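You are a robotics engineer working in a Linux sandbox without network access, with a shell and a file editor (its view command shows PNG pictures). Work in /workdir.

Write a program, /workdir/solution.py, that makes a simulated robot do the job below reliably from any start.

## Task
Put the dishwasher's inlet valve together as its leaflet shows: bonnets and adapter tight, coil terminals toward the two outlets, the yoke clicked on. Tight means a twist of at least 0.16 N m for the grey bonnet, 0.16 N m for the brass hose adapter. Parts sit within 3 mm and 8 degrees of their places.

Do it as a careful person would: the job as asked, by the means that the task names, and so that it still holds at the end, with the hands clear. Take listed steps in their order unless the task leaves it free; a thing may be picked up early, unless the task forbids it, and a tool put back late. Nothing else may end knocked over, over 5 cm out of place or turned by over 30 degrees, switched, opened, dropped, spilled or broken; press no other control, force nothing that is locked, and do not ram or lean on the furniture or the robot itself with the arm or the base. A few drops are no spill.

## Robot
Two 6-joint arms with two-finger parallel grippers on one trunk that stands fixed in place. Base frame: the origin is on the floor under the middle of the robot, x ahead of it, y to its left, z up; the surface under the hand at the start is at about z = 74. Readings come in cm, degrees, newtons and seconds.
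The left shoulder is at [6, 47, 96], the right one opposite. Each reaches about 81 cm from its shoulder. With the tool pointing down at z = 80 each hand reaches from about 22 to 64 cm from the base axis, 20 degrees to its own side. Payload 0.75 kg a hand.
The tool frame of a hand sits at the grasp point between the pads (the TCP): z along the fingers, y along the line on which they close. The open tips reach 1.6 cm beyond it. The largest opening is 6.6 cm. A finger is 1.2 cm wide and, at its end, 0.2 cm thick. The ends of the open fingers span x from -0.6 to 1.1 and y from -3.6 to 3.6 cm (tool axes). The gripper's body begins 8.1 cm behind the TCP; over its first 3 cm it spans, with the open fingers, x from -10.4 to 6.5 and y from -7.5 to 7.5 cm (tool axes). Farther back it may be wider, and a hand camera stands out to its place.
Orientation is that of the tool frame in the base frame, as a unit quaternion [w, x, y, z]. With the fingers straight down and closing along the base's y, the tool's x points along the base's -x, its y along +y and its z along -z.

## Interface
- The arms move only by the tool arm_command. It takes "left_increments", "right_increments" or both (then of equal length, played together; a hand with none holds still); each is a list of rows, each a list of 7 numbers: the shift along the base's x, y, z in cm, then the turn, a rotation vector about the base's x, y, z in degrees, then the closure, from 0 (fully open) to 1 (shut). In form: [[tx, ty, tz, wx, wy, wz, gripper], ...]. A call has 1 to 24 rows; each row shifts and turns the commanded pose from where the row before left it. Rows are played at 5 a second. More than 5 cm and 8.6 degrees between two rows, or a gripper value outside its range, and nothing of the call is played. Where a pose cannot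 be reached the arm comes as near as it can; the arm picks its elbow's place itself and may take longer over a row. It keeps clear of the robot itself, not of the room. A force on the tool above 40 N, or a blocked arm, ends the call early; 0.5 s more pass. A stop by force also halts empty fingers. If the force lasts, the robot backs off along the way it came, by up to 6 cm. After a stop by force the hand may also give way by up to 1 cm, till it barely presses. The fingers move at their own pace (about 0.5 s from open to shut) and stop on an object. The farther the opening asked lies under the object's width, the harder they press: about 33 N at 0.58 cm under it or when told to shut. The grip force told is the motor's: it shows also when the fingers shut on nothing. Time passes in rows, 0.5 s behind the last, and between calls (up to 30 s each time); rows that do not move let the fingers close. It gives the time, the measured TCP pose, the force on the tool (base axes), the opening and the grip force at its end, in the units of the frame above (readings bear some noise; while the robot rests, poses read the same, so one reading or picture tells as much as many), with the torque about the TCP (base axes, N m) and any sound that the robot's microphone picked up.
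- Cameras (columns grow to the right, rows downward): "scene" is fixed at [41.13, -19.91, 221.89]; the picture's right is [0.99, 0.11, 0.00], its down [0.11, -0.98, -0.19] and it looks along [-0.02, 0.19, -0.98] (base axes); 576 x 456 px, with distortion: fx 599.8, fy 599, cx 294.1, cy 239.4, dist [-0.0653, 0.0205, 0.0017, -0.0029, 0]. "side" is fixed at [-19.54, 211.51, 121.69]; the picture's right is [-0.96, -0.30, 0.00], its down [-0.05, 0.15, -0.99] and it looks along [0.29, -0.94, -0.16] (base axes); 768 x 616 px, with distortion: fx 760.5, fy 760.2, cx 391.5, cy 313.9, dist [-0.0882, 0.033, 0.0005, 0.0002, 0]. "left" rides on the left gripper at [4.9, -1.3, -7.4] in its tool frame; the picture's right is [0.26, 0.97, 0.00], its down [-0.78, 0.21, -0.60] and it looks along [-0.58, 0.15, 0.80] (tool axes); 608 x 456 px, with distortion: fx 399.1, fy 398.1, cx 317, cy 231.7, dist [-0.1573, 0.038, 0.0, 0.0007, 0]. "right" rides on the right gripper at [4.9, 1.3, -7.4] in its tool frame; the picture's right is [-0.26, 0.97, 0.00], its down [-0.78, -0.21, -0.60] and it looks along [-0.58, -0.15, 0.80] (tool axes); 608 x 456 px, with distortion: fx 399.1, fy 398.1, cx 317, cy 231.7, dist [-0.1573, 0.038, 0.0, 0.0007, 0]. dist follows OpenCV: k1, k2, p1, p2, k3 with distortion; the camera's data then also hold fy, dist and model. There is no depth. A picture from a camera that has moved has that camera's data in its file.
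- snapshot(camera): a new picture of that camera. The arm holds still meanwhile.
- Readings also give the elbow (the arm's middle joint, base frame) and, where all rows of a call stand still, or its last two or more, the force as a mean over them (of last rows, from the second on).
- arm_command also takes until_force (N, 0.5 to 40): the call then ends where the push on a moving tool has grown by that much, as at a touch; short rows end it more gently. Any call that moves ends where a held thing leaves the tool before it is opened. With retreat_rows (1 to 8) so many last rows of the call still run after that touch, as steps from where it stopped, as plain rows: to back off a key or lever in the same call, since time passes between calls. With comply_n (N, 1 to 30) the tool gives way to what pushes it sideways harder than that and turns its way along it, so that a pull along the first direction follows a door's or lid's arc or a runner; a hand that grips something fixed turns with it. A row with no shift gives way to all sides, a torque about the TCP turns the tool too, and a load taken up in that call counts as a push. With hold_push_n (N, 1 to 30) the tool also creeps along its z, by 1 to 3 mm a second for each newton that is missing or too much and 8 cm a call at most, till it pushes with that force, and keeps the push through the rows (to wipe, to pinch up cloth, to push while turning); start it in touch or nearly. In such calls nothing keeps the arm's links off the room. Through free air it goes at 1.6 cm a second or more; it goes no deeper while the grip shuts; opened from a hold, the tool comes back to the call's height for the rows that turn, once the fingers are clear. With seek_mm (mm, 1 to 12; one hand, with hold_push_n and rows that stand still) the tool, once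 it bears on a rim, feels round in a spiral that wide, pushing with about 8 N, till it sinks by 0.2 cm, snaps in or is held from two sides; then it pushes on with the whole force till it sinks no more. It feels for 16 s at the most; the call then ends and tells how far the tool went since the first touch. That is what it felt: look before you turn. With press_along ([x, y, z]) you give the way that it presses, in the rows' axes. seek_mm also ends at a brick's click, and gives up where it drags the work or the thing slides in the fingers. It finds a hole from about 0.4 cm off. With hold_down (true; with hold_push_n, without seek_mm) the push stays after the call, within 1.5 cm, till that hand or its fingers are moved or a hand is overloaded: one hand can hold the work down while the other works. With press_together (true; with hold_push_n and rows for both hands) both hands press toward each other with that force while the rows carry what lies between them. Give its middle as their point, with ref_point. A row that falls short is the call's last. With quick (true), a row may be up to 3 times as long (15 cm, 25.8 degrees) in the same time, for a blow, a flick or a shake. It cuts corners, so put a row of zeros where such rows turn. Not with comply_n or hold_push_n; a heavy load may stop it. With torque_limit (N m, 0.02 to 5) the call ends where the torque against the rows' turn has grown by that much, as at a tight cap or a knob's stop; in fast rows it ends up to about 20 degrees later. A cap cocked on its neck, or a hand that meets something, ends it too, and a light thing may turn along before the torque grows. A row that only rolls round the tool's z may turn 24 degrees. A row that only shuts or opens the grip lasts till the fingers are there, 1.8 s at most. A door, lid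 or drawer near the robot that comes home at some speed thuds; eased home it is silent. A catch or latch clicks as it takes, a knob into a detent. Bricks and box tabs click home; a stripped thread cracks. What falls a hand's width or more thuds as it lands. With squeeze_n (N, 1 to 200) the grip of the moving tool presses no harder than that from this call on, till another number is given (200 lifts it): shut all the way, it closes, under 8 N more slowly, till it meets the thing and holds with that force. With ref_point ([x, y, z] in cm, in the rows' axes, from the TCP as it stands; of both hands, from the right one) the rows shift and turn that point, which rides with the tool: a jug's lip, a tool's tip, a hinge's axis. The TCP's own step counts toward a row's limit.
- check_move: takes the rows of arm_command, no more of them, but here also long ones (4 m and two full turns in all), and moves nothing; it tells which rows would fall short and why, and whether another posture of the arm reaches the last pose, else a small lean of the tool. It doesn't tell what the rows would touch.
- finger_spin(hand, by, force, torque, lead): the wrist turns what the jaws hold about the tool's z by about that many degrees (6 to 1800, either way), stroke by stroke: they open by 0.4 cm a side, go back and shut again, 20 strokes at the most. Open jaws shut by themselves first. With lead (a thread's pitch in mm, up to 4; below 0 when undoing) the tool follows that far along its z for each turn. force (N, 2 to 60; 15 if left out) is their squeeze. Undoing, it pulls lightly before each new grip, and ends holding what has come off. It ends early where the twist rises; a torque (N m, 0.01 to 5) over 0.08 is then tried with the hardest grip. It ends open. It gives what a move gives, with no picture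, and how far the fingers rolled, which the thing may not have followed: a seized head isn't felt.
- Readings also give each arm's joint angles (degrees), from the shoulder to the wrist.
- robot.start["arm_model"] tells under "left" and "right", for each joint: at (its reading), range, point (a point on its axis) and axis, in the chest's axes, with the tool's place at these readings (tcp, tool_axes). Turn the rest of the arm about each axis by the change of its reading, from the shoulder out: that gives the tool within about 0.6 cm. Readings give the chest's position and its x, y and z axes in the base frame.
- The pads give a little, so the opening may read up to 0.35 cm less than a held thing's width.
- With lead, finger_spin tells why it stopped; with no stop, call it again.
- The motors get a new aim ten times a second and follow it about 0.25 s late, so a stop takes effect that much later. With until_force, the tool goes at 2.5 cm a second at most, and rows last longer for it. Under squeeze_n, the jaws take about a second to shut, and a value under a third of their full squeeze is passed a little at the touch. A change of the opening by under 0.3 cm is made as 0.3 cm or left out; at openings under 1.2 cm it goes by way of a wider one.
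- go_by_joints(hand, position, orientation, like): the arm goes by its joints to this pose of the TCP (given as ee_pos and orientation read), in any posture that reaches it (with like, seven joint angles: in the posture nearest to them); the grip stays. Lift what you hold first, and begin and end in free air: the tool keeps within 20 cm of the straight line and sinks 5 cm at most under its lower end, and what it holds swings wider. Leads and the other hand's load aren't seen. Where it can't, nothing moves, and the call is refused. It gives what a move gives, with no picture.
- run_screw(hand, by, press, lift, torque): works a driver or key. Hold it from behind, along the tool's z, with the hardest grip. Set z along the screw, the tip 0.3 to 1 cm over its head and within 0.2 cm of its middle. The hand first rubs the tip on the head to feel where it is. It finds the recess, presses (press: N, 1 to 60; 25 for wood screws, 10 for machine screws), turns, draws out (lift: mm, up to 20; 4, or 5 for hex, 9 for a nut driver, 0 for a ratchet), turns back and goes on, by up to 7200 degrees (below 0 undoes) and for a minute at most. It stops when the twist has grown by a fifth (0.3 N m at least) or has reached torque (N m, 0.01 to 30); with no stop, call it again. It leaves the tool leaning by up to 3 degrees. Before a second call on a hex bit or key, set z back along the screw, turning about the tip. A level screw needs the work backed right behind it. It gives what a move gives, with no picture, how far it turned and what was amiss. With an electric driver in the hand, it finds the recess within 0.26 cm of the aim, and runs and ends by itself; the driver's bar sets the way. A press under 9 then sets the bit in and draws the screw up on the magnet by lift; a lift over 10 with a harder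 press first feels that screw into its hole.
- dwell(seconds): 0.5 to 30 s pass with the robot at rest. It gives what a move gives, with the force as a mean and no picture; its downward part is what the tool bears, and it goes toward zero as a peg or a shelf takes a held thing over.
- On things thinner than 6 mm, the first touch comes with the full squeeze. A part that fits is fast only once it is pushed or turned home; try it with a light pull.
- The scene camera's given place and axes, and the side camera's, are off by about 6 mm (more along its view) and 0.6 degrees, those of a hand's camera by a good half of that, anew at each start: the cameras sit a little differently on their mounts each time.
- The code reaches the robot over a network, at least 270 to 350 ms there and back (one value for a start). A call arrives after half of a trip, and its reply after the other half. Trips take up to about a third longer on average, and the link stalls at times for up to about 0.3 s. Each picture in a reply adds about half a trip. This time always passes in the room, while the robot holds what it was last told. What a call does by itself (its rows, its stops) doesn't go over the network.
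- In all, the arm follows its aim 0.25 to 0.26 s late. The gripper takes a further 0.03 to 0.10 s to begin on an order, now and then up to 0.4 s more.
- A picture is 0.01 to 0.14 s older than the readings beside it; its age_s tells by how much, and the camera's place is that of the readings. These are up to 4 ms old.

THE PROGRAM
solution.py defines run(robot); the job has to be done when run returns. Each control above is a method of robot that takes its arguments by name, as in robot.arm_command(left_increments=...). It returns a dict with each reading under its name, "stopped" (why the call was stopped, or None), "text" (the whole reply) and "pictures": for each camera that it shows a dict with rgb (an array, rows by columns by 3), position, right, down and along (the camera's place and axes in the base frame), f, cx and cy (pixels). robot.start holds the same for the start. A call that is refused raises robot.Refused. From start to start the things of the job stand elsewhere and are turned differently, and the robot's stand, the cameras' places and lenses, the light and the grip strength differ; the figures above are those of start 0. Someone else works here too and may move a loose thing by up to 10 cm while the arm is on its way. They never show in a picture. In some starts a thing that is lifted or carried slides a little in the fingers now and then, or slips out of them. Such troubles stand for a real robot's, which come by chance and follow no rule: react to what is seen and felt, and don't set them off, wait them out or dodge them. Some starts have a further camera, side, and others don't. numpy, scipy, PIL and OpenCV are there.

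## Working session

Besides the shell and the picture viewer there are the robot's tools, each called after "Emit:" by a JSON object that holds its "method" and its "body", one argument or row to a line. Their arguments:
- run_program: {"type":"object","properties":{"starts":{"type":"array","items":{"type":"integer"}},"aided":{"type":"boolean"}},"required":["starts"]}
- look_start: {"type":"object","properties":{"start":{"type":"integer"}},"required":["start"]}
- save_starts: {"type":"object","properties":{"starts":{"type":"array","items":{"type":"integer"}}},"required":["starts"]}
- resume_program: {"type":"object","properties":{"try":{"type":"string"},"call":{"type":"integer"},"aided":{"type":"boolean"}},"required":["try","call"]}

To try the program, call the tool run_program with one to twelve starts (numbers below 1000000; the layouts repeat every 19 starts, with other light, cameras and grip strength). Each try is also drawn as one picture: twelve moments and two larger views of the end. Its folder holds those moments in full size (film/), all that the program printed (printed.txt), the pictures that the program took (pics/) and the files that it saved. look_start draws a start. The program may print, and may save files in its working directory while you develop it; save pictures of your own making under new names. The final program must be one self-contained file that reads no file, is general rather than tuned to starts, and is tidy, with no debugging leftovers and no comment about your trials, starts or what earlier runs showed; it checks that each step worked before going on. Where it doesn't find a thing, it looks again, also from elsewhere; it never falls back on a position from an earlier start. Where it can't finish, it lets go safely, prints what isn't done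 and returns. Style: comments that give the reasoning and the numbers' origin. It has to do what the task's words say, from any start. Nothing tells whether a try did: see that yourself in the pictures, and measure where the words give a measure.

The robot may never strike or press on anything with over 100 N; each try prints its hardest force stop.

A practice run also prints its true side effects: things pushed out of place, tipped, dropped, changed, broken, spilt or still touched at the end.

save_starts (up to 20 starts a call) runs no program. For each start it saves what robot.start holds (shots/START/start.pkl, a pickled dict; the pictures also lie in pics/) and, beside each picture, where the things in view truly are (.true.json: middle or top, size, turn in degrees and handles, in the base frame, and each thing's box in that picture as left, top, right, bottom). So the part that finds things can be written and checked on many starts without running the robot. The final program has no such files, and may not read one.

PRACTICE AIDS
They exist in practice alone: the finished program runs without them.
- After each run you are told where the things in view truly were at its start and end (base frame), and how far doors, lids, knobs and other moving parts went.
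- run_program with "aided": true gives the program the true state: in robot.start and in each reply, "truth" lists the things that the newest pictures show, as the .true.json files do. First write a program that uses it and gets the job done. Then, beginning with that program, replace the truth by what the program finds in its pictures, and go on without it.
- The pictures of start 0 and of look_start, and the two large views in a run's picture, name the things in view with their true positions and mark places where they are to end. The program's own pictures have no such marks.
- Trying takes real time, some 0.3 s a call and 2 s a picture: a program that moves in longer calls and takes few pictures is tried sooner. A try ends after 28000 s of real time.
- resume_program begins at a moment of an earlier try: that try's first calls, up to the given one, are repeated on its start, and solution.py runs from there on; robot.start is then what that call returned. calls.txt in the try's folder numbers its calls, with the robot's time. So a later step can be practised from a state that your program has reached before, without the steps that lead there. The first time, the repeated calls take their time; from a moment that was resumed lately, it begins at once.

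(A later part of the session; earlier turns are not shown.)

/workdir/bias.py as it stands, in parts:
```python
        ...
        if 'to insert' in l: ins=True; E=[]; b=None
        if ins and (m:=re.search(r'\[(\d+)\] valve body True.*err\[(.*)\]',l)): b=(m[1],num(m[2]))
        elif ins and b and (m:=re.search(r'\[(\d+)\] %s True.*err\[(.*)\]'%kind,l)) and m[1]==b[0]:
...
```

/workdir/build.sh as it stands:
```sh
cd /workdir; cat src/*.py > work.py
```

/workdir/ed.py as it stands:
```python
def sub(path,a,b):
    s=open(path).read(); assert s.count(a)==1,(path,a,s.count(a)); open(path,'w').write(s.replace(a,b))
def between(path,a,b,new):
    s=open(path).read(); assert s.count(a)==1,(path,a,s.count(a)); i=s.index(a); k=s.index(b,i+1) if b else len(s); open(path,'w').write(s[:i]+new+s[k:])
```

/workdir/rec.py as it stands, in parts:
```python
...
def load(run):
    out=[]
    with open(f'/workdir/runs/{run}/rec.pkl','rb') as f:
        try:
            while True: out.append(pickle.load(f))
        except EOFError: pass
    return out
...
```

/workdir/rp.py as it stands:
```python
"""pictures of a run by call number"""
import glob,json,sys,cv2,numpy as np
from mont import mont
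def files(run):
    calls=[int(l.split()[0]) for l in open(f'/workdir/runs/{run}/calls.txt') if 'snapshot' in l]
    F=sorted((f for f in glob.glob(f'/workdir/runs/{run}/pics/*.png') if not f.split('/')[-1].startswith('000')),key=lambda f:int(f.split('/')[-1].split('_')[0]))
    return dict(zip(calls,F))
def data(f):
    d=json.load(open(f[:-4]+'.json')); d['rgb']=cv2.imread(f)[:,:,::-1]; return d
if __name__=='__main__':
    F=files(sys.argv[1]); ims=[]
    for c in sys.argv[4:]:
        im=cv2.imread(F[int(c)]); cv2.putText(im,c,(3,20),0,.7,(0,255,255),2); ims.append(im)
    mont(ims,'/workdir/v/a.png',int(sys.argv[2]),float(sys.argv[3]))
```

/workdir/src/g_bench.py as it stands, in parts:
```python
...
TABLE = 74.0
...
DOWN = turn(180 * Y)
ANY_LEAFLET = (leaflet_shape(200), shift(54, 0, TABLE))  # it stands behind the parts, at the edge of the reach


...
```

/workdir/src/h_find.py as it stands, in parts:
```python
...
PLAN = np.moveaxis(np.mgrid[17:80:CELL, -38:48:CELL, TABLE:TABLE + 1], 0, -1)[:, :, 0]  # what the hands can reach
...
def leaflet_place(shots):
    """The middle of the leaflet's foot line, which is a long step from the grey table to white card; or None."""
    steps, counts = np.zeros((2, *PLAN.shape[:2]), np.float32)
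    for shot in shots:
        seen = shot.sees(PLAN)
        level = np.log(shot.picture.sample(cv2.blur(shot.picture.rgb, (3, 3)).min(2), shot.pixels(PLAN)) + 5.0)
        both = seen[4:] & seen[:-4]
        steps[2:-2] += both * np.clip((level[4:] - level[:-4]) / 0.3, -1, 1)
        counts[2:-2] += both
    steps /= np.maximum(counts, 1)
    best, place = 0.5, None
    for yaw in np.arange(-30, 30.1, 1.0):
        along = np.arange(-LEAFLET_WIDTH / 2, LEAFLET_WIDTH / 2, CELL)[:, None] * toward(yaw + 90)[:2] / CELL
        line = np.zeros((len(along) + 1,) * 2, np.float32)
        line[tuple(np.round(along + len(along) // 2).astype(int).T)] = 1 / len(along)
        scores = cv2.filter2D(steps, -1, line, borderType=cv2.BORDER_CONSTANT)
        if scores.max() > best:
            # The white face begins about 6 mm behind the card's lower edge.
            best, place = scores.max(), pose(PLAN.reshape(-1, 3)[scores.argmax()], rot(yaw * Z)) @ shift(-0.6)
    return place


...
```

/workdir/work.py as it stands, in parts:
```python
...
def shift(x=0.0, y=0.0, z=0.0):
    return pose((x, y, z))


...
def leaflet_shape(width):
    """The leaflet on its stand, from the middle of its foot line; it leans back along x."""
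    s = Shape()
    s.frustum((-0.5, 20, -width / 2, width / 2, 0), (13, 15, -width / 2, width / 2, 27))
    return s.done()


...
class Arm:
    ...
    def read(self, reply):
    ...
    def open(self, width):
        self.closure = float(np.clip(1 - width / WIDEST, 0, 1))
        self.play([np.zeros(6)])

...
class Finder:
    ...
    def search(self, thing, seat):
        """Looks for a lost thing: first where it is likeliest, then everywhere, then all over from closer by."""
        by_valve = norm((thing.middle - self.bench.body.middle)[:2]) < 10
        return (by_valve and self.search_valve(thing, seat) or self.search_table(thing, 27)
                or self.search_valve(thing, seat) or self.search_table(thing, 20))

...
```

```bash
cd /workdir && python3 - <<'E'
from ed import *
sub('src/h_find.py','''    steps /= np.maximum(counts, 1)
''','''    # The edge of the robot's own dark platform makes such a step too, but the leaflet stands behind the parts.
    steps *= (PLAN[..., 0] > LEAFLET_NEAREST) / np.maximum(counts, 1)
''')
sub('src/g_bench.py','''ANY_LEAFLET = (leaflet_shape(200), shift(54, 0, TABLE))  # it stands behind the parts, at the edge of the reach
''','''LEAFLET_NEAREST = 54.0   # x; it stands behind the parts, at the edge of the reach
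ANY_LEAFLET = (leaflet_shape(200), shift(LEAFLET_NEAREST, 0, TABLE))
''')
E
sh build.sh; for s in 32 33 34 36; do echo "#### $s"; grep -E '^!!|^==|VALVE|relocated' runs/044_start$s/log.txt | cut -c1-150 | uniq -f2 | head -48; done
```

```text
#### 32
== [150] t=449 done restrictor [-0.    5.39  2.63] true [-0.02  5.4   3.3 ] t0 y-180 body[38.4, 9.1] 164.0
== [175] t=516 done strainer [0.01 5.35 3.86] true [0.11 5.33 4.9 ] t0 y119 body[38.4, 9.1] 164.0
!! [214] INJECTED adapter d 6.4 height 6.7
!! [215] Setback: the adapter slipped out of the fingers.
 [273] VALVE search adapter True 0.73 [4.57 4.63 1.96] err[-2.7  4.7  0.7] tilt 127/126 true [4.6  4.54 1.9 ] t126 y-119 body[38.4, 9.1] 164.0
 [273] relocated adapter lost=False [32.85  7.77 75.96] err[-2.7  4.7  0.7] tilt 127/126
!! [287] Setback: the adapter slipped out of the fingers.
 [295] VALVE search adapter True 0.61 [7.27 4.91 1.95] err[-2.4  4.4  2.5] tilt 90/90 true [7.33 4.8  1.7 ] t90 y-89 body[38.4, 9.1] 164.0
 [295] relocated adapter lost=False [30.18  8.23 75.95] err[-2.4  4.4  2.5] tilt 90/90
== [445] t=1329 done adapter [-0.    5.4   4.04] true [0.01 5.43 5.9 ] t0 y38 body[38.6, 9.1] 163.0
== [467] t=1388 done diaphragm [-3.02 -0.02  2.88] true [-3.07  0.1   3.6 ] t0 y-141 body[38.6, 9.1] 163.0
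!! [484] INJECTED diaphragm d 0.5 height 7.1
!! [485] Setback: the diaphragm slipped out of the fingers.
 [495] VALVE search diaphragm True 0.84 [ 3.   -0.08  3.65] err[-2.5  5.8 -0.3] tilt 0/0 true [ 3.03 -0.02  3.6 ] t0 y-14 body[38.6, 9.1] 163.0
 [495] relocated diaphragm lost=False [35.83 11.8  77.67] err[-2.7  5.  -0.1] tilt 0/0
== [500] t=1467 done diaphragm [ 2.99 -0.02  2.84] true [ 3.03 -0.02  3.6 ] t0 y-14 body[38.6, 9.1] 163.0
!! [527] Setback: the plunger isn't where it should be.
 [539] VALVE search plunger True 0.62 [-7.4   2.36  0.67] err[ -3.9  -1.  -13.3] tilt 18/0 true [-7.3   1.63  2.  ] t0 y18 body[38.6, 9.1] 163.0
 [539] relocated plunger lost=False [45.11  6.6  74.67] err[ -3.9  -1.  -13.3] tilt 18/0
!! [572] Setback: the plunger isn't where it should be.
 [578] relocated plunger lost=False [41.16 10.31 78.27] err[-72.4  -4.9  36.7] tilt 11/90
!! [582] Setback: the plunger doesn't sit well.
!! [585] Setback: the plunger isn't where it should be.
 [592] VALVE search plunger True 0.52 [-8.45 -3.15  1.08] err[-7.3  7.9  4.8] tilt 63/90 true [-8.97 -3.17  0.6 ] t90 y117 body[38.5, 9.1] 163.0
 [592] relocated plunger lost=False [47.67 11.59 75.08] err[-7.3  7.9  4.8] tilt 63/90
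!! [595] Setback: the left hand is too far off to take aim.
!! [602] Setback: the plunger isn't where it should be.
 [613] VALVE search plunger True 0.55 [-9.01 -2.9   1.21] err[-2.6  3.9  6.1] tilt 95/90 true [-8.97 -3.17  0.6 ] t90 y117 body[38.5, 9.1] 163.0
 [613] relocated plunger lost=False [48.14 11.2  75.21] err[-2.6  3.9  6.1] tilt 95/90
!! [620] Setback: the plunger isn't where it should be.
 [628] VALVE search plunger True 0.46 [-7.83 -2.77  0.21] err[-14.3   6.1  -3.9] tilt 18/90 true [-8.97 -3.17  0.6 ] t90 y117 body[38.5, 9.1] 163.0
 [628] relocated plunger lost=False [46.97 11.41 74.21] err[-14.3   6.1  -3.9] tilt 18/90
!! [635] Setback: the plunger isn't where it should be.
 [644] VALVE search plunger True 0.54 [-8.71 -3.33  1.56] err[-4.3  9.   9.6] tilt 100/90 true [-8.97 -3.17  0.6 ] t90 y117 body[38.5, 9.1] 163.0
 [644] relocated plunger lost=False [47.97 11.7  75.56] err[-4.3  9.   9.6] tilt 100/90
!! [654] Setback: the plunger isn't where it should be.
 [664] VALVE search plunger True 0.57 [-9.   -3.12  0.56] err[-2.1  6.1 -0.4] tilt 79/90 true [-8.97 -3.17  0.6 ] t90 y117 body[38.5, 9.1] 163.0
 [664] relocated plunger lost=False [48.18 11.41 74.56] err[-2.1  6.1 -0.4] tilt 79/90
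!! [676] Setback: the plunger slipped out of the fingers.
 [688] relocated plunger lost=False [48.08 11.22 74.62] err[-3.2  8.2  0.3] tilt 89/90
!! [731] Setback: the plunger doesn't sit well.
!! [768] Not done: plunger, plunger, bonnet, bonnet, blue coil, orange coil, yoke
#### 33
== [195] t=583 done restrictor [0.01 5.4  2.59] true [0.08 5.41 3.3 ] t0 y139 body[43.9, 17.1] -169.0
== [230] t=684 done strainer [-0.02  5.38  3.9 ] true [-0.04  5.33  4.9 ] t0 y-142 body[43.9, 17.1] -169.0
!! [278] INJECTED adapter d 3.8 height 9.2
!! [279] Setback: the adapter slipped out of the fingers.
 [287] VALVE search adapter False 0.49   true [3.18 7.25 2.2 ] t0 y-106 body[43.9, 17.1] -169.0
 [298] relocated adapter lost=False [42.33 10.84 75.95] err[ 4.3  1.4 -2.8] tilt 0/0
== [422] t=1269 done adapter [-0.    5.4   4.05] true [0.03 5.33 5.9 ] t0 y-19 body[44.2, 17.1] -168.0
== [454] t=1360 done diaphragm [-2.99 -0.07  2.77] true [-3.08 -0.14  3.6 ] t0 y154 body[44.1, 17.1] -168.0
!! [475] INJECTED diaphragm d 0.8 height 7.8
!! [476] Setback: the diaphragm slipped out of the fingers.
 [484] VALVE search diaphragm True 0.94 [ 1.07 -6.29  0.86] err[ 3.2  2.5 -0.6] tilt 1/0 true [ 0.93 -6.31  0.8 ] t0 y124 body[44.1, 17.1] -168.0
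 [484] relocated diaphragm lost=False [41.92 24.65 74.82] err[ 3.2  2.5 -0.6] tilt 1/0
== [517] t=1533 done diaphragm [ 2.99 -0.08  2.8 ] true [ 2.96 -0.1   3.6 ] t0 y74 body[44.1, 17.2] -168.0
!! [531] INJECTED plunger d 0.5 height 9.0
!! [532] Setback: the plunger slipped out of the fingers.
 [540] VALVE search plunger True 0.48 [ 3.18 -4.92  0.14] err[-172.6   99.8   -5.1] tilt 41/90 true [-12.12   8.32   0.6 ] t90 y56 body[44.1, 17.2] -1
 [540] relocated plunger lost=False [40.14 22.88 74.09] err[-172.6   99.8   -5.1] tilt 41/90
!! [550] Setback: the fingers didn't get down to the plunger.
!! [551] Setback: no hand can take the next part.
!! [553] Not done: plunger, plunger, bonnet, bonnet, blue coil, orange coil, yoke
#### 34
!! [128] Setback: the fingers didn't close squarely on the restrictor.
 [135] relocated restrictor lost=False [ 44.34 -21.79  74.7 ] err[ 2.4 -0.9  0.5] tilt 0/0
== [156] t=418 done restrictor [-0.03  5.39  2.63] true [-0.05  5.4   3.3 ] t0 y-37 body[34.1, -5.3] -75.0
!! [171] INJECTED strainer d 0.5 height 8.5
!! [172] Setback: the strainer slipped out of the fingers.
 [181] VALVE search strainer True 0.92 [ 9.02 -1.17  0.9 ] err[ 1.2 -2.1 -0.7] tilt 179/180 true [ 8.89 -1.03  1.  ] t180 y38 body[34.1, -5.3] -75.0
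 [181] relocated strainer lost=False [ 34.22 -14.71  74.89] err[ 1.2 -2.1 -0.7] tilt 179/180
== [280] t=779 done strainer [-0.05  5.39  3.93] true [-0.15  5.43  4.9 ] t0 y-123 body[34.1, -5.3] -75.0
== [391] t=1133 done adapter [0.   5.41 4.05] true [-0.03  5.38  5.9 ] t0 y-169 body[34.2, -4.8] -76.0
!! [407] INJECTED diaphragm d 0.7 height 8.7
!! [408] Setback: the diaphragm slipped out of the fingers.
 [418] VALVE search diaphragm True 0.72 [-2.73  6.92  0.53] err[ 1.4  0.1 -5. ] tilt 165/0 true [-2.67  6.76  1.1 ] t0 y160 body[34.2, -4.8] -76.0
 [418] relocated diaphragm lost=False [38.96 -0.89 74.53] err[ 1.4  0.1 -5. ] tilt 165/0
!! [428] Setback: the fingers didn't close squarely on the diaphragm.
 [437] VALVE search diaphragm True 0.65 [-2.78  6.71  0.84] err[ 1.1 -0.4 -1.9] tilt 150/0 true [-2.79  6.61  1.1 ] t0 y160 body[34.2, -5.0] -77.0
 [437] relocated diaphragm lost=False [38.83 -1.11 74.84] err[ 1.1 -0.4 -1.9] tilt 150/0
!! [442] Setback: the diaphragm isn't where it should be.
 [452] VALVE search diaphragm True 0.92 [-2.73  6.66  1.14] err[ 1.1 -1.  -0.4] tilt 1/0 true [-2.79  6.61  1.1 ] t0 y160 body[34.2, -5.0] -77.0
 [452] relocated diaphragm lost=False [38.81 -1.2  75.14] err[ 1.1 -1.  -0.4] tilt 1/0
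== [476] t=1391 done diaphragm [-3.   -0.05  2.78] true [-3.02 -0.04  3.6 ] t0 y-33 body[33.8, -6.0] -71.0
== [500] t=1464 done diaphragm [2.96 0.03 2.75] true [2.93 0.02 3.6 ] t0 y17 body[33.8, -6.0] -71.0
== [525] t=1530 done plunger [-2.99 -0.01  3.54] true [-2.99  0.05  5.6 ] t0 y-126 body[33.8, -6.0] -71.0
== [561] t=1638 done plunger [3.01 0.02 3.62] true [2.96 0.12 5.6 ] t0 y90 body[33.8, -6.0] -71.0
!! [575] Setback: the right hand met something as it took aim.
== [720] t=2152 done bonnet [-3.01  0.    2.6 ] true [-2.96 -0.    5.6 ] t0 y146 body[33.9, -5.7] -72.0
!! [773] INJECTED bonnet d 0.4 height 12.9
!! [774] Setback: the bonnet slipped out of the fingers.
 [784] VALVE search bonnet False 0.32   true [-2.92 -0.08  5.6 ] t0 y146 body[34.2, -5.6] -71.0
 [794] relocated bonnet lost=False [ 24.31 -17.43  75.77] err[ 0.8 -0.9  0.5] tilt 107/108
!! [842] Setback: the bonnet isn't where it should be.
 [888] VALVE search bonnet False 0.28   true [13.82  1.56  3.5 ] t18 y-37 body[34.2, -5.6] -71.0
 [962] relocated bonnet lost=True [ 39.11 -17.73  76.95] err[ 2.1  8.7 -5. ] tilt 0/18
!! [962] Setback: the bonnet is nowhere to be seen.
 [1011] VALVE search bonnet False 0.19   true [13.82  1.56  3.5 ] t18 y-37 body[34.2, -5.6] -71.0
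 [1082] relocated bonnet lost=True [ 39.11 -17.73  76.95] err[ 2.1  8.7 -5. ] tilt 0/18
!! [1082] Setback: the bonnet is nowhere to be seen.
 [1134] VALVE search bonnet False 0.18   true [13.82  1.56  3.5 ] t18 y-37 body[34.2, -5.6] -71.0
 [1208] relocated bonnet lost=True [ 39.11 -17.73  76.95] err[ 2.1  8.7 -5. ] tilt 0/18
!! [1208] Setback: the bonnet is nowhere to be seen.
 [1264] VALVE search bonnet False 0.23   true [13.82  1.56  3.5 ] t18 y-37 body[34.2, -5.6] -71.0
 [1337] relocated bonnet lost=True [ 39.11 -17.73  76.95] err[ 2.1  8.7 -5. ] tilt 0/18
!! [1337] Setback: the bonnet is nowhere to be seen.
 [1397] VALVE search bonnet False 0.27   true [13.82  1.56  3.5 ] t18 y-37 body[34.2, -5.6] -71.0
 [1473] relocated bonnet lost=True [ 39.11 -17.73  76.95] err[ 2.1  8.7 -5. ] tilt 0/18
!! [1473] Setback: the bonnet is nowhere to be seen.
 [1532] VALVE search bonnet False 0.29   true [13.82  1.56  3.5 ] t18 y-37 body[34.2, -5.6] -71.0
 [1606] relocated bonnet lost=True [ 39.11 -17.73  76.95] err[ 2.1  8.7 -5. ] tilt 0/18
!! [1606] Setback: the bonnet is nowhere to be seen.
#### 36
== [156] t=454 done restrictor [0.   5.43 2.68] true [0.03 5.45 3.3 ] t0 y82 body[34.2, -3.6] -91.0
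== [184] t=535 done strainer [-0.01  5.42  3.97] true [0.03 5.35 4.9 ] t0 y-167 body[34.3, -3.6] -91.0
== [293] t=878 done adapter [-0.01  5.42  4.05] true [-0.04  5.45  5.9 ] t0 y9 body[34.3, -3.4] -92.0
== [327] t=979 done diaphragm [-3.09  0.01  2.78] true [-3.06  0.04  3.6 ] t0 y101 body[34.3, -3.3] -92.0
!! [344] INJECTED diaphragm d 6.3 height 12.1
!! [345] Setback: the diaphragm slipped out of the fingers.
 [356] VALVE search diaphragm False 0.47   true [-3.06  0.04  3.6 ] t0 y101 body[34.3, -3.3] -92.0
 [360] relocated diaphragm lost=False [ 51.85 -10.08  74.88] err[-3.5 -1.8  0. ] tilt 0/0
== [388] t=1147 done diaphragm [ 3.05 -0.02  2.79] true [ 3.05 -0.04  3.6 ] t0 y-93 body[34.2, -3.5] -92.0
== [418] t=1233 done plunger [-2.96  0.09  3.63] true [-2.96  0.05  5.6 ] t0 y134 body[34.2, -3.5] -92.0
!! [431] Setback: the right hand met something as it took aim.
!! [435] Setback: the right hand would come down on the table.
!! [449] Setback: the right hand met something as it took aim.
!! [464] Setback: the fingers didn't close squarely on the plunger.
 [539] relocated plunger lost=False [48.4  22.06 75.97] err[-5.1 -1.4 -0.3] tilt 0/0
!! [576] Setback: the plunger isn't where it should be.
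 [589] VALVE search plunger True 0.56 [-0.47 -3.64  0.79] err[-2.9 -2.7  1.1] tilt 96/97 true [-0.43 -3.67  0.7 ] t97 y-113 body[34.2, -3.5] -92.0
 [589] relocated plunger lost=False [28.91 -3.17 74.81] err[-2.9 -2.7  1.1] tilt 96/97
!! [684] Setback: the plunger isn't where it should be.
 [697] VALVE search plunger True 0.47 [-1.67 -7.65  0.53] err[ 6.2 15.3 -0.4] tilt 74/89 true [ 0.25 -8.55  0.6 ] t89 y12 body[34.2, -3.5] -92.0
 [697] relocated plunger lost=False [24.92 -1.87 74.56] err[ 6.2 15.3 -0.4] tilt 74/89
!! [701] Setback: the plunger isn't where it should be.
 [709] VALVE search plunger False 0.23   true [ 0.25 -8.55  0.6 ] t89 y12 body[34.2, -3.5] -92.0
 [717] relocated plunger lost=False [23.71 -3.81 74.61] err[-5.9 -4.1  0.1] tilt 90/89
== [767] t=2271 done plunger [ 3.02 -0.04  3.57] true [ 2.95 -0.05  5.6 ] t0 y143 body[34.2, -3.5] -92.0
!! [805] INJECTED bonnet d 2.1 height 14.3
!! [806] Setback: the bonnet slipped out of the fingers.
 [816] VALVE search bonnet True 0.81 [1.31 2.04 3.01] err[-3.4 -1.9 -0. ] tilt 135/135 true [1.37 2.1  3.  ] t135 y102 body[34.2, -3.5] -92.0
 [816] relocated bonnet lost=False [34.54 -5.06 77.03] err[-3.4 -1.9 -0. ] tilt 135/135
!! [841] Setback: no hand can take the next part.
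!! [842] Not done: bonnet, bonnet, blue coil, orange coil, yoke
```

```bash
cd /workdir && cat > lg.py <<'E'
"""python3 lg.py RUN first last: the log between two calls"""
import sys,re
n=0
for l in open(f'/workdir/runs/{sys.argv[1]}/log.txt'):
    m=re.search(r'[\[<](\d+)[\]>]',l)
    if m: n=int(m[1])
    if int(sys.argv[2])<=n<=int(sys.argv[3]) and not (len(sys.argv)>4 and 'valve body True' in l): print(re.sub(r' +',' ',l.rstrip())[:170])
E
python3 lg.py 044_start32 500 600 x
```

```text
 [500] diaphragm True s0.85v0.88 d [ 0. 0. -0.1] err[-2.6 5.3 0.3] tilt 1/0
== [500] t=1467 done diaphragm [ 2.99 -0.02 2.84] true [ 3.03 -0.02 3.6 ] t0 y-14 body[38.6, 9.1] 163.0
 [500] to grip plunger left at [28.57 18.03 75.97] tilt 0 pitch 0
 [504] plunger True s0.56v1.00 s0.52v1.00 d [ 0.2 0. -0. ] err[-3.2 5.3 -0.3] tilt 0/0
 [508] aimed [ 0.6 0.6 -0.1]
 [509] plunger True s0.51v1.00 s0.52v1.00 d [-0. 0. -0.] err[-3.2 5.3 -0.3] tilt 0/0
 [510] down 2.8 [ 0.2 -0.1 0.8] F [1.1 0.4 3.4]
 [511] shut 1.09
 [511] gripped plunger left tilt 0 pitch 0 w 1.09/1.19 at [28.67 17.8 77.6 ] q [-52. 25. 115. -3. 38. 5.]
 [513] plunger True s0.61v0.97 s0.61v0.97 s0.61v0.97 d [-0.7 0.5 -0.2] err[-3.7 5.1 -0.4] tilt 1/0
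 [513] to insert
 [515] plunger True s0.68v0.97 d [0. 0. 0.1] err[-2.9 6.5 -0.3] tilt 0/1
 [520] aimed [-0.9 -0. -1.1]
 [521] plunger True s0.72v0.97 d [-0.1 0.1 0.1] err[-2.3 6.3 -0.4] tilt 0/0
 [522] aimed [-0.2 -0.3 0.6]
 [523] plunger True s0.71v0.97 d [-0. 0. 0.] err[-2.9 6.1 0. ] tilt 0/0
 [524] down 1.3 [ 0.5 -1.3 6.2] F [-2.9 3.9 6.9] true [-2.97 0.13 6.3 ] t5 y26 body[38.6, 9.1] 163.0
 [524] inserted [-3.09 0.11 4.27] true [-2.97 0.13 6.3 ] t5 y26 body[38.6, 9.1] 163.0
 [527] plunger False s0.23v0.92 s0.31v0.95 d [0. 0. 0.] err[-39.5 34.1 36. ] tilt 0/0
!! [527] Setback: the plunger isn't where it should be.
 [527] to relocate plunger [41.55 10.11 79.6 ]
 [531] plunger False s0.23v0.92 s0.37v0.91 d [0. 0. 0.] err[-39.5 34.1 36. ] tilt 0/0
 [533] plunger False s0.36v0.91 s0.41v0.94 d [0. 0. 0.] err[-39.5 34.1 36. ] tilt 0/0
 [539] VALVE search plunger True 0.62 [-7.4 2.36 0.67] err[ -3.9 -1. -13.3] tilt 18/0 true [-7.3 1.63 2. ] t0 y18 body[38.6, 9.1] 163.0
 [539] relocated plunger lost=False [45.11 6.6 74.67] err[ -3.9 -1. -13.3] tilt 18/0
 [539] to grip plunger left at [45.11 6.6 74.67] tilt 4 pitch 15
 [542] plunger True s0.67v0.99 d [-0.6 0.1 0.4] err[ -4.4 -0.9 -12.9] tilt 18/0
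 [547] aimed [ 0.1 -0.2 0.2]
 [548] plunger True s0.51v1.00 s0.63v1.00 d [ 0.7 -1.4 1.9] err[ -3.7 -2.2 -11.2] tilt 10/0
 [549] aimed [0.4 0.5 0.4]
 [550] plunger True s0.67v1.00 d [0.9 2.3 1.2] err[ -2.8 0. -10. ] tilt 10/0
 [551] down 2.4 [-0.7 -1.8 -1.4] F [-1.4 1. 2.1]
 [552] aimed [-0.8 0.6 0.3]
 [553] shut 1.09
 [553] gripped plunger left tilt 5 pitch 15 w 1.09/1.19 at [45.01 6.38 76.65] q [-47. 59. 50. 2. 72. 55.]
 [555] plunger True s0.54v0.95 s0.54v0.95 s0.52v0.97 d [ 0.7 0.4 -1.4] err[ -2.8 1.5 -11.2] tilt 12/1
 [555] to insert
 [557] plunger True s0.56v0.96 s0.67v1.00 s0.73v1.00 d [-1.2 -1.2 2.1] err[ -5.5 2.3 -10.2] tilt 0/12
 [562] aimed [ 0.7 -0.7 -1.5]
 [563] plunger True s0.65v0.98 d [-0.1 -0.2 0.3] err[-5.8 1.3 -9.8] tilt 0/12
 [566] aimed [-0.1 0.2 0.6]
 [567] plunger True s0.68v0.98 d [-0. -0.2 -0.1] err[ -5.6 1.5 -10.1] tilt 1/12
 [568] bear 0.45 F [ 0.5 -0.9 1.8]
 [569] down 1.3 [ 2.2 -0.8 -1.1] F [ 4. -2.5 3.5] true [-3.3 -0.5 6.5] t12 y-13 body[38.6, 9.1] 163.0
 [569] inserted [-3.23 0.01 3.54] true [-3.3 -0.5 6.5] t12 y-13 body[38.6, 9.1] 163.0
 [572] plunger False s0.21v0.97 s0.29v0.94 d [0. 0. 0.] err[-68.5 -6.9 50. ] tilt 0/90
!! [572] Setback: the plunger isn't where it should be.
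 [572] to relocate plunger [41.55 10.11 79.6 ]
 [575] plunger False s0.24v0.90 s0.37v0.97 d [0. 0. 0.] err[-68.5 -6.9 50. ] tilt 0/90
 [578] plunger True s0.01v0.91 s0.48v0.80 d [ -3.9 2.1 -13.3] err[-72.4 -4.9 36.7] tilt 11/90
 [578] relocated plunger lost=False [41.16 10.31 78.27] err[-72.4 -4.9 36.7] tilt 11/90
 [580] plunger True s0.50v0.76 s0.53v0.98 d [ 8.1 -2.4 -5.8] err[-64.3 -7.3 31. ] tilt 9/90
 [582] plunger True s0.41v0.78 s0.67v0.93 d [2.6 0.1 9.8] err[-61.7 -7.2 40.8] tilt 1/90
!! [582] Setback: the plunger doesn't sit well.
 [582] to grip plunger left at [42.23 10.08 78.68] tilt 1 pitch 0
 [585] plunger False s0.14v0.87 s0.39v0.90 d [0. 0. 0.] err[-61.7 -7.2 40.8] tilt 1/90
!! [585] Setback: the plunger isn't where it should be.
 [585] to relocate plunger [42.23 10.08 78.68]
 [592] VALVE search plunger True 0.52 [-8.45 -3.15 1.08] err[-7.3 7.9 4.8] tilt 63/90 true [-8.97 -3.17 0.6 ] t90 y117 body[38.5, 9.1] 163.0
 [592] relocated plunger lost=False [47.67 11.59 75.08] err[-7.3 7.9 4.8] tilt 63/90
 [592] to grip plunger left at [47.67 11.59 75.08] tilt 18 pitch 45
 [595] valve body None s0.00v0.00 d [0. 0. 0.] err[-2. 5.5 -0. ] tilt 0/0
 [595] plunger True s0.32v1.01 s0.57v1.00 d [ 1.7 -1.9 -5.8] err[-5.6 6. -1. ] tilt 60/90
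!! [595] Setback: the left hand is too far off to take aim.
 [595] to grip plunger left at [47.84 11.4 74.5 ] tilt 15 pitch 45
 [598] valve body None s0.00v0.00 d [0. 0. 0.] err[-2. 5.5 -0. ] tilt 0/0
 [598] plunger True s0.34v1.00 s0.49v1.00 d [-0.2 0.4 1.1] err[-5.8 6.4 0.1] tilt 61/90
```

```bash
cd /workdir && python3 lg.py 044_start36 418 600 x
```

```text
 [418] plunger True s0.67v1.00 d [ 0.5 -0.1 0.3] err[-3.6 -2.1 0.3] tilt 2/0
== [418] t=1233 done plunger [-2.96 0.09 3.63] true [-2.96 0.05 5.6 ] t0 y134 body[34.2, -3.5] -92.0
 [418] to grip plunger right at [ 50.48 -37.69 74.51] tilt 45 pitch 45
 [422] plunger True s0.39v1.00 s0.47v1.01 d [-0.2 -1.9 -0. ] err[ 174.6 -373.8 -50.9] tilt 90/0
 [425] aimed [ 0.2 -0.2 -0.3]
 [426] plunger True s0.31v1.00 s0.35v1.00 d [ 0.1 -0. -0.1] err[ 174.7 -373.8 -50.9] tilt 90/0
 [427] down 1.6 [-1.1 0.1 3.1] F [-7.7 1.2 7.9]
!! [431] Setback: the right hand met something as it took aim.
 [432] to grip plunger right at [ 50.47 -37.88 74.5 ] tilt 45 pitch 45
 [435] plunger True s0.37v0.96 s0.50v1.00 d [ 4.2 3.7 -0.3] err[ 178.9 -370.2 -51.2] tilt 93/0
!! [435] Setback: the right hand would come down on the table.
 [435] to grip plunger right at [ 50.89 -37.52 74.48] tilt 3 pitch 90
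 [438] plunger True s0.42v1.00 s0.43v1.00 d [-0.3 0.5 -2.4] err[ 178.7 -369.7 -53.6] tilt 94/0
 [443] aimed [-1.8 0.2 -0.9]
 [444] plunger True s0.38v0.94 s0.41v1.00 d [-0.1 0. 0.5] err[ 178.6 -369.7 -53.1] tilt 95/0
 [445] aimed [ 0.2 -0.5 -0.3]
 [446] plunger True s0.35v1.00 s0.37v1.00 d [-0. 0.1 0.2] err[ 178.5 -369.7 -52.9] tilt 95/0
 [447] down 1.6 [2.2 0.1 3.4] F [-1.4 -1.7 8.8]
!! [449] Setback: the right hand met something as it took aim.
 [450] to grip plunger right at [ 50.85 -37.47 74.31] tilt 5 pitch 90
 [453] plunger True s0.44v1.00 s0.41v1.00 d [-2.5 0.4 0. ] err[ 176. -369.3 -52.9] tilt 95/0
 [458] aimed [ 0.2 -0.4 0.7]
 [459] plunger True s0.36v1.00 s0.38v1.00 d [-0.2 -0.1 0. ] err[ 175.8 -369.4 -52.9] tilt 96/0
 [460] down 1.2 [1. 0.2 1.9] F [-0.9 -0.5 6.9]
 [463] aimed [-0.3 0.2 1.5]
 [464] shut 0.0
!! [464] Setback: the fingers didn't close squarely on the plunger.
 [466] to relocate plunger [ 50.58 -37.44 74.31]
 [539] find plunger True [48.4 22.06 75.97] err[-5.1 -1.4 -0.3] tilt 0/0
 [539] relocated plunger lost=False [48.4 22.06 75.97] err[-5.1 -1.4 -0.3] tilt 0/0
 [539] to grip plunger left at [48.4 22.06 75.97] tilt 0 pitch 0
 [543] plunger True s0.39v1.00 s0.39v1.00 d [ 1.2 -0.7 0. ] err[-3.8 -2.1 -0.3] tilt 0/0
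 [546] aimed [ 0.7 -0. 0.8]
 [547] plunger True s0.38v1.00 s0.44v1.00 d [1. 0.4 0.1] err[-2.9 -1.7 -0.2] tilt 1/0
 [548] down 2.8 [-1.1 0.1 -1.1] F [ 0.9 -0.6 1.5]
 [549] shut 1.09
 [549] gripped plunger left tilt 1 pitch 0 w 1.09/1.19 at [48.32 21.89 77.22] q [-30. 43. 82. -2. 54. 54.]
 [551] plunger True s0.54v0.97 s0.61v1.00 s0.62v1.00 d [ 0.4 -0.6 2. ] err[-3.8 -3.3 2.2] tilt 5/1
 [551] to insert
 [554] plunger True s0.64v0.95 d [ 1.5 -0.9 0.3] err[-3.5 -2.2 0.1] tilt 5/5
 [559] aimed [ 0.2 -1.1 2.9]
 [560] plunger True s0.67v0.97 d [ 0. -0.1 -0. ] err[-3.1 -2.8 0.1] tilt 1/1
 [565] aimed [ 0.6 -1. 3. ]
 [566] plunger True s0.65v0.97 d [-0. -0. -0.1] err[-3.3 -2.6 -0.6] tilt 1/1
 [571] aimed [-0.1 -0.2 0.7]
 [572] plunger True s0.63v0.98 d [-0. 0. -0.1] err[-2.9 -2.7 -0.8] tilt 0/0
 [573] down 1.3 [ 1.4 -2.4 5.5] F [ 5.3 -9.3 8.6] true [3.14 0.16 6.4 ] t1 y-24 body[34.2, -3.5] -92.0
 [573] inserted [3.24 0.14 4.2 ] true [3.14 0.16 6.4 ] t1 y-24 body[34.2, -3.5] -92.0
 [576] plunger False s0.21v0.95 s0.37v0.94 d [0. 0. 0.] err[ -5.2 -62.1 0.1] tilt 0/0
!! [576] Setback: the plunger isn't where it should be.
 [576] to relocate plunger [32.48 -6.71 79.61]
 [580] plunger False s0.29v0.94 s0.31v0.93 d [0. 0. 0.] err[ -5.2 -62.1 0.1] tilt 0/0
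 [582] plunger False s0.17v0.92 s0.34v0.96 d [0. 0. 0.] err[ -5.2 -62.1 0.1] tilt 0/0
 [589] VALVE search plunger True 0.56 [-0.47 -3.64 0.79] err[-2.9 -2.7 1.1] tilt 96/97 true [-0.43 -3.67 0.7 ] t97 y-113 body[34.2, -3.5] -92.0
 [589] relocated plunger lost=False [28.91 -3.17 74.81] err[-2.9 -2.7 1.1] tilt 96/97
 [589] to grip plunger right at [28.91 -3.17 74.81] tilt 6 pitch 90
 [592] plunger True s0.58v1.00 s0.59v0.98 d [ 0.3 0.3 -0.2] err[-2.7 -2.3 0.9] tilt 96/97
 [597] aimed [-0.1 -0.1 -0.9]
 [598] plunger True s0.45v0.99 s0.54v0.99 d [ 0.1 0.3 -0.4] err[-2.5 -2. 0.5] tilt 95/97
 [599] down 1.2 [-0.1 0.3 0.7] F [0.3 2. 2.5]
 [600] shut 1.09
 [600] gripped plunger right tilt 5 pitch 90 w 1.09/1.19 at [28.79 -3.45 76.34] q [62. 41. 88. -0. 46. 6.]
```

```bash
cd /workdir && diff /tmp/src_bak5/j_job.py src/j_job.py | sed -n 1,110p; grep -h " inserted" runs/04[34]_*/log.txt runs/039_*/log.txt | wc -l; rm -f v/a.png; python3 rp.py 044_start36 3 0.8 422 426 438 543 547 554
```

```text
9a10,21
> def likeliest_centre(struck):
>     """Where a seat is likeliest to be, from where it is seen, once a part has struck its rim at some places.
> 
>     The pictures are good to about 0.6 mm, and a part finds its way in from about 0.8 mm off.
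>     """
>     spots = np.mgrid[-10:11, -10:11].reshape(2, -1).T * 0.02
>     odds = np.exp(-np.sum(spots ** 2, 1) / (2 * 0.06 ** 2))
>     for place in struck:
>         odds *= 1 - np.exp(-(np.linalg.norm(spots - place, axis=1) / 0.08) ** 4)
>     return spots[odds.argmax()]
> 
> 
116a129,134
>     def put_down_here(self, arm):
>         """Lowers the held part till it touches what is under it, and lets it go."""
>         height = apply(arm.held.pose, arm.held.kind.points)[:, 2].min() - TABLE
>         arm.play([np.r_[0, 0, -0.4, 0, 0, 0]] * (int(height / 0.4) + 1), until_force=10)
>         self.let_go(arm)
> 
130c148
<         part, body, screws = arm.held, self.body, seat.kind.screws
---
>         part, body, screws, struck = arm.held, self.body, seat.kind.screws, []
133c151
<             return body.pose @ shift(*seat.at, height) @ spin @ inv(part.local)
---
>             return body.pose @ shift(*(seat.at + likeliest_centre(struck)), height) @ spin @ inv(part.local)
144c162
<         for _ in range(3):
---
>         while len(struck) < 4:
148c166,167
<             if part.pose[2, 3] - body.pose[2, 3] < seat.mouth - 0.13:
---
>             place = (inv(body.pose) @ part.pose)[:3, 3]
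>             if place[2] < seat.mouth - 0.13:
149a169
>             struck.append(place[:2] - seat.at)
364
```

View /workdir/v/a.png

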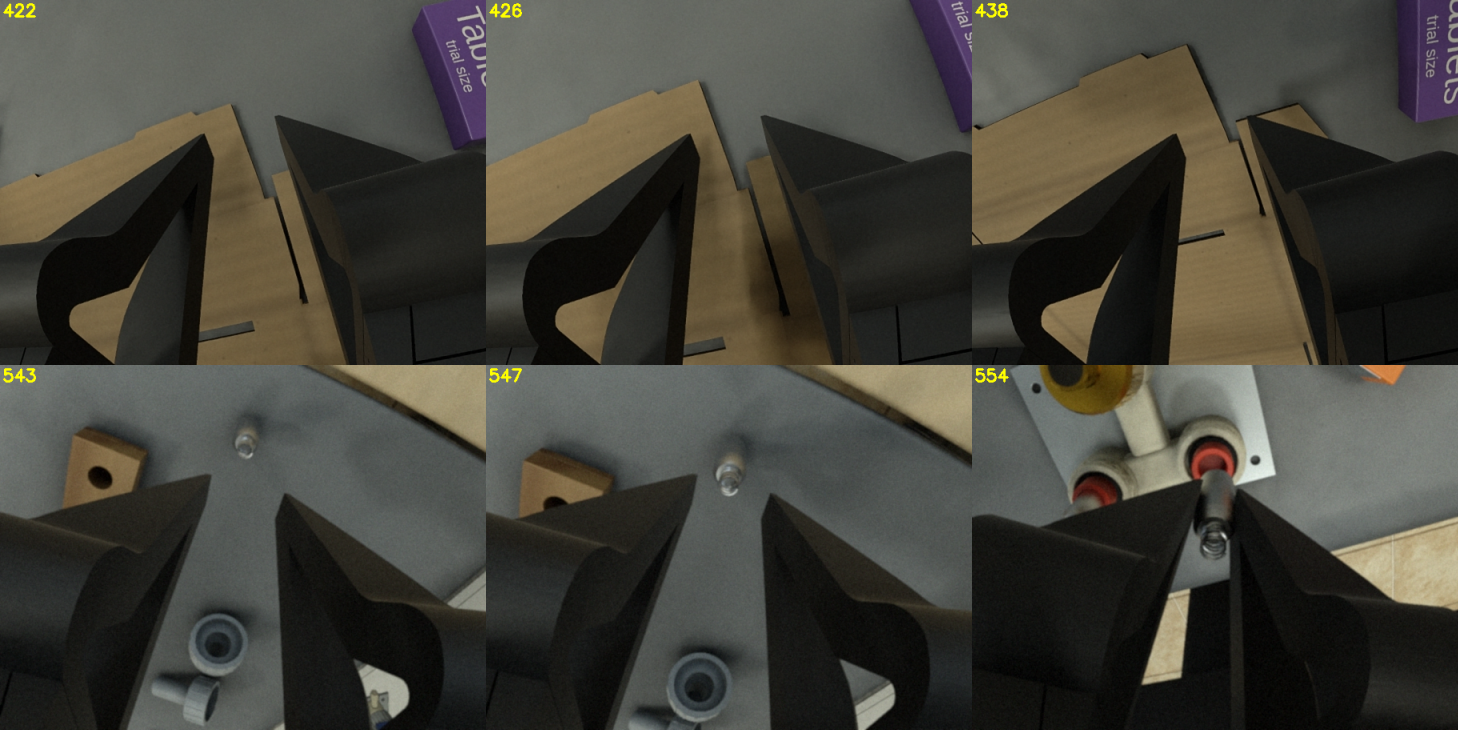

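```bash
cd /workdir && cat > t.py <<'E'
import glob,re,json,collections,numpy as np
np.set_printoptions(precision=2,suppress=True,linewidth=190)
D=collections.defaultdict(list); S=collections.defaultdict(list)
for f in sorted(glob.glob('runs/04[34]_*/log.txt')+glob.glob('runs/039_*/log.txt')):
    L=open(f).read().split('\n'); kind=None; downs=[]
    for i,l in enumerate(L):
        m=re.search(r'gripped (.*?) (left|right)',l)
        if m: kind=m[1]
        if 'to insert' in l: downs=[]
        if ' down ' in l and 'F' in l: downs.append(l)
        m=re.search(r'\[(\d+)\] inserted \[(.*?)\]',l)
        if m:
            z=float(m[2].split()[2]); nxt=next((x for x in L[i+1:] if x.startswith(('==','!!'))),'')
            F=[float(x) for x in re.search(r'F \[(.*?)\]',downs[-1])[1].split()]
            D[kind].append((z,nxt.startswith('=='),f[5:16],m[1],F[2],len(downs)))
for k,v in D.items():
    v.sort(); print(k,len(v),'min %.2f med %.2f'%(v[0][0],v[len(v)//2][0]),'top',[(x[0],x[4]) if x[1] else x for x in v[-7:]],'| other fails',[x for x in v[:-7] if not x[1]],'strokes',collections.Counter(x[5] for x in v).most_common())
T=collections.defaultdict(collections.Counter)
for s in range(19):
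    seen={}
    for f in glob.glob(f'shots/{s}/pics/*.true.json'):
        d=json.load(open(f)); d=d if isinstance(d,list) else d.get('things',d)
        for x in d:
            if 'centre' in x: seen[(x['name'],tuple(x['centre']))]=x
    for (n,c),x in seen.items(): T[n][x.get('tilt')]+=1
for n in T:
    if any(w in n for w in('plunger','bonnet','coil','yoke','adapter','strainer','restrictor','diaph')): print(n,dict(T[n]))
E
python3 t.py
```

```text
restrictor 35 min 4.15 med 4.46 top [(4.65, 2.1), (4.68, 2.4), (4.7, 3.6), (4.73, 4.5), (4.75, 1.8), (4.76, 7.2), (4.76, 2.7)] | other fails [] strokes [(1, 35)]
strainer 35 min 3.87 med 4.10 top [(4.21, 7.4), (4.21, 3.8), (4.21, 5.9), (4.22, 2.7), (4.24, 3.5), (4.25, 2.6), (4.63, 5.3)] | other fails [] strokes [(1, 34), (2, 1)]
adapter 33 min 4.71 med 4.76 top [(4.79, 7.0), (4.98, 1.1), (5.0, 5.5), (5.01, 6.4), (5.01, 7.2), (5.02, 6.2), (5.14, 6.5)] | other fails [] strokes [(1, 33)]
diaphragm 68 min 2.70 med 2.81 top [(3.14, 1.3), (3.16, 5.5), (3.18, 5.4), (3.19, False, '043_start23', '459', 2.6, 1), (3.24, 7.5), (3.24, 6.9), (3.25, 3.7)] | other fails [] strokes [(1, 68)]
plunger 67 min 3.26 med 3.61 top [(3.84, False, '044_start32', '721', 4.9, 1), (3.89, 1.8), (3.92, 2.4), (4.18, False, '044_start36', '681', 6.9, 2), (4.2, False, '044_start36', '573', 8.6, 1), (4.23, False, '044_start32', '758', 10.4, 1), (4.27, False, '044_start32', '524', 6.9, 1)] | other fails [(3.54, False, '044_start32', '569', 3.5, 1), (3.64, False, '039_start27', '610', 1.5, 1)] strokes [(1, 66), (2, 1)]
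bonnet 53 min 3.06 med 3.14 top [(3.43, False, '039_start19', '611', 7.4, 2), (3.43, 4.8), (3.43, 5.1), (3.43, 4.8), (3.43, 7.4), (3.46, 6.4), (3.52, 8.5)] | other fails [(3.14, False, '044_start37', '830', 6.6, 2), (3.42, False, '039_start10', '586', 6.7, 2)] strokes [(2, 45), (3, 5), (4, 3)]
blue coil 25 min 4.61 med 4.74 top [(4.87, 5.0), (4.87, 3.3), (4.92, 1.8), (5.04, 5.0), (5.14, -1.1), (5.23, 1.8), (5.47, 1.8)] | other fails [] strokes [(1, 25)]
orange coil 24 min 4.61 med 4.70 top [(4.77, 1.6), (4.78, 1.6), (4.79, 2.2), (4.8, 5.1), (4.84, 0.9), (4.9, 3.0), (5.09, 1.9)] | other fails [] strokes [(1, 24)]
yoke 24 min 7.73 med 7.81 top [(7.92, 5.9), (7.95, 5.1), (8.02, -3.1), (8.02, 8.4), (8.03, 5.9), (8.03, 8.3), (8.04, -0.2)] | other fails [] strokes [(1, 24)]
red diaphragm {0: 38}
steel plunger {0: 38}
blue coil {0: 19}
orange coil {0: 19}
green flow restrictor {0: 19}
yellow strainer {0: 19}
grey bonnet {107: 38}
black yoke {0: 19}
brass hose adapter {0: 19}
plunger block {0: 11}
```

```bash
cd /workdir && for s in 38 39 43; do echo "#### $s"; grep -E '^!!|^==|VALVE|relocated' runs/044_start$s/log.txt | sed -E 's/ +/ /g; s/ body\[.*//' | cut -c1-130 | uniq -f2 | grep -v "done [rs]" | head -34; done
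```

```text
#### 38
== [284] t=858 done adapter [-0.01 5.42 4.04] true [0.07 5.45 5.9 ] t0 y-81
== [311] t=933 done diaphragm [-2.97 -0.01 2.82] true [-2.92 0. 3.6 ] t0 y-98
!! [329] INJECTED diaphragm d 0.4 height 7.0
!! [330] Setback: the diaphragm slipped out of the fingers.
 [339] VALVE search diaphragm True 0.89 [2.84 0.1 4.08] err[-7.7 -8.3 0. ] tilt 28/29 true [2.88 0.1 4. ] t29 y-64
 [339] relocated diaphragm lost=False [39.21 8.64 78.07] err[-7.7 -8.3 0. ] tilt 28/29
!! [398] Setback: the diaphragm didn't enter its seat.
== [417] t=1251 done diaphragm [ 2.97 -0.04 2.86] true [ 2.98 -0.1 3.6 ] t0 y71
== [439] t=1309 done plunger [-2.97 -0.01 3.56] true [-3.02 0. 5.6 ] t0 y161
== [459] t=1361 done plunger [3.04 0.04 3.67] true [ 3.08 -0. 5.6 ] t0 y-125
!! [501] INJECTED bonnet d 0.6 height 14.0
!! [502] Setback: the bonnet slipped out of the fingers.
 [511] VALVE search bonnet True 0.76 [-3.01 -0.06 6.06] err[-8.2 -8.5 -0.8] tilt 1/0 true [-3.02 0. 6.2 ] t0 y-59
 [511] relocated bonnet lost=False [39.14 14.65 80.16] err[-7.6 -8.5 0.1] tilt 0/0
== [598] t=1795 done bonnet [-3.02 -0.02 2.55] true [-2.98 -0. 5.6 ] t0 y-51
== [758] t=2286 done bonnet [2.98 0.03 2.54] true [2.97 0. 5.6 ] t0 y-67
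== [794] t=2395 done blue coil [-2.98 0.03 4.61] true [-3. -0.61 6.1 ] t0 y1
!! [810] INJECTED orange coil d 5.5 height 16.8
!! [811] Setback: the orange coil slipped out of the fingers.
 [819] VALVE search orange coil False 0.0 true [-16.25 20.93 1.8 ] t90 y-39
 [837] relocated orange coil lost=False [61.33 26.75 75.81] err[-5.6 -9.4 0.1] tilt 90/90
!! [837] Setback: no hand can take the next part.
!! [838] Not done: orange coil, yoke
#### 39
!! [198] INJECTED strainer d 0.5 height 9.2
!! [199] Setback: the strainer slipped out of the fingers.
 [208] VALVE search strainer False 0.24 true [-3.5 11.95 1. ] t90 y133
 [217] relocated strainer lost=False [43.84 8.75 74.97] err[ 0.1 -1.2 -0.3] tilt 90/90
!! [316] INJECTED adapter d 0.7 height 12.6
!! [317] Setback: the adapter slipped out of the fingers.
 [326] VALVE search adapter True 0.8 [0. 5.43 6.64] err[-1. -1.4 -0. ] tilt 0/0 true [0. 5.45 6.6 ] t0 y-99
 [326] relocated adapter lost=False [37.37 5.47 80.7 ] err[-1.3 -1.3 0.8] tilt 0/0
== [429] t=1244 done adapter [-0. 5.41 4.03] true [-0.07 5.35 5.9 ] t0 y-94
== [451] t=1299 done diaphragm [-3.05 -0.03 2.77] true [-3.08 -0.1 3.6 ] t0 y-133
== [485] t=1408 done diaphragm [2.95 0.02 2.86] true [2.92 0.1 3.6 ] t0 y121
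!! [503] INJECTED plunger d 0.9 height 8.5
!! [504] Setback: the plunger slipped out of the fingers.
 [513] VALVE search plunger False 0.37 true [-10.44 9.17 2. ] t0 y118
 [590] VALVE search plunger False 0.35 true [-10.44 9.17 2. ] t0 y118
 [690] relocated plunger lost=True [31.13 8.5 82.62] err[-101.7 -72. 66.2] tilt 2/0
== [713] t=2063 done plunger [-3. -0.02 3.57] true [-2.98 -0. 5.6 ] t0 y94
!! [713] Setback: the plunger is nowhere to be seen.
 [722] VALVE search plunger False 0.2 true [-2.98 -0. 5.6 ] t0 y94
 [797] VALVE search plunger False 0.27 true [-2.98 -0. 5.6 ] t0 y94
 [884] relocated plunger lost=True [31.13 8.5 82.62] err[-8.7 1. 30.2] tilt 2/0
!! [884] Setback: the plunger is nowhere to be seen.
 [893] VALVE search plunger False 0.3 true [-2.98 -0. 5.6 ] t0 y94
!! [947] Setback: the left arm was stopped (out of reach).
 [955] VALVE search plunger False 0.25 true [-2.98 -0. 5.6 ] t0 y94
 [1035] VALVE search plunger False 0.37 true [-2.98 -0. 5.6 ] t0 y94
 [1151] relocated plunger lost=True [31.13 8.5 82.62] err[-8.8 1. 30.2] tilt 2/0
!! [1151] Setback: the plunger is nowhere to be seen.
 [1159] VALVE search plunger False 0.19 true [-2.98 -0. 5.6 ] t0 y94
!! [1210] Setback: the left arm was stopped (out of reach).
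 [1218] VALVE search plunger False 0.27 true [-2.98 -0. 5.6 ] t0 y94
 [1296] VALVE search plunger False 0.18 true [-2.98 -0. 5.6 ] t0 y94
 [1395] relocated plunger lost=True [31.13 8.5 82.62] err[-8.8 1. 30.2] tilt 2/0
!! [1395] Setback: the plunger is nowhere to be seen.
#### 43
!! [177] INJECTED adapter d 0.5 height 10.9
!! [178] Setback: the adapter slipped out of the fingers.
 [186] VALVE search adapter True 0.71 [ 0.28 -8.25 2.03] err[-2.3 1.9 0.9] tilt 0/0 true [ 0.3 -8.25 1.9 ] t0 y-180
 [186] relocated adapter lost=False [30.37 8.89 76.02] err[-2.3 1.9 0.9] tilt 0/0
== [296] t=903 done adapter [-0.01 5.41 4.03] true [-0.04 5.35 5.9 ] t0 y-19
!! [313] INJECTED diaphragm d 1.5 height 6.9
!! [314] Setback: the diaphragm slipped out of the fingers.
 [323] VALVE search diaphragm True 0.56 [-1.22 -3.81 1.08] err[-3.5 1.3 -0.1] tilt 105/101 true [-1.22 -3.9 1.1 ] t101 y-180
 [323] relocated diaphragm lost=False [34.92 10.54 75.08] err[-3.5 1.3 -0.1] tilt 105/101
!! [717] Setback: the plunger slipped out of the fingers.
 [726] relocated plunger lost=False [31.19 0.05 76.02] err[-2.2 2.5 0.2] tilt 0/0
!! [950] Setback: the plunger isn't where it should be.
 [963] relocated plunger lost=False [30.89 0.35 74.61] err[-4.1 2.5 0.1] tilt 90/90
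!! [1089] Not done: diaphragm, diaphragm, plunger, plunger, bonnet, bonnet, blue coil, orange coil, yoke
```

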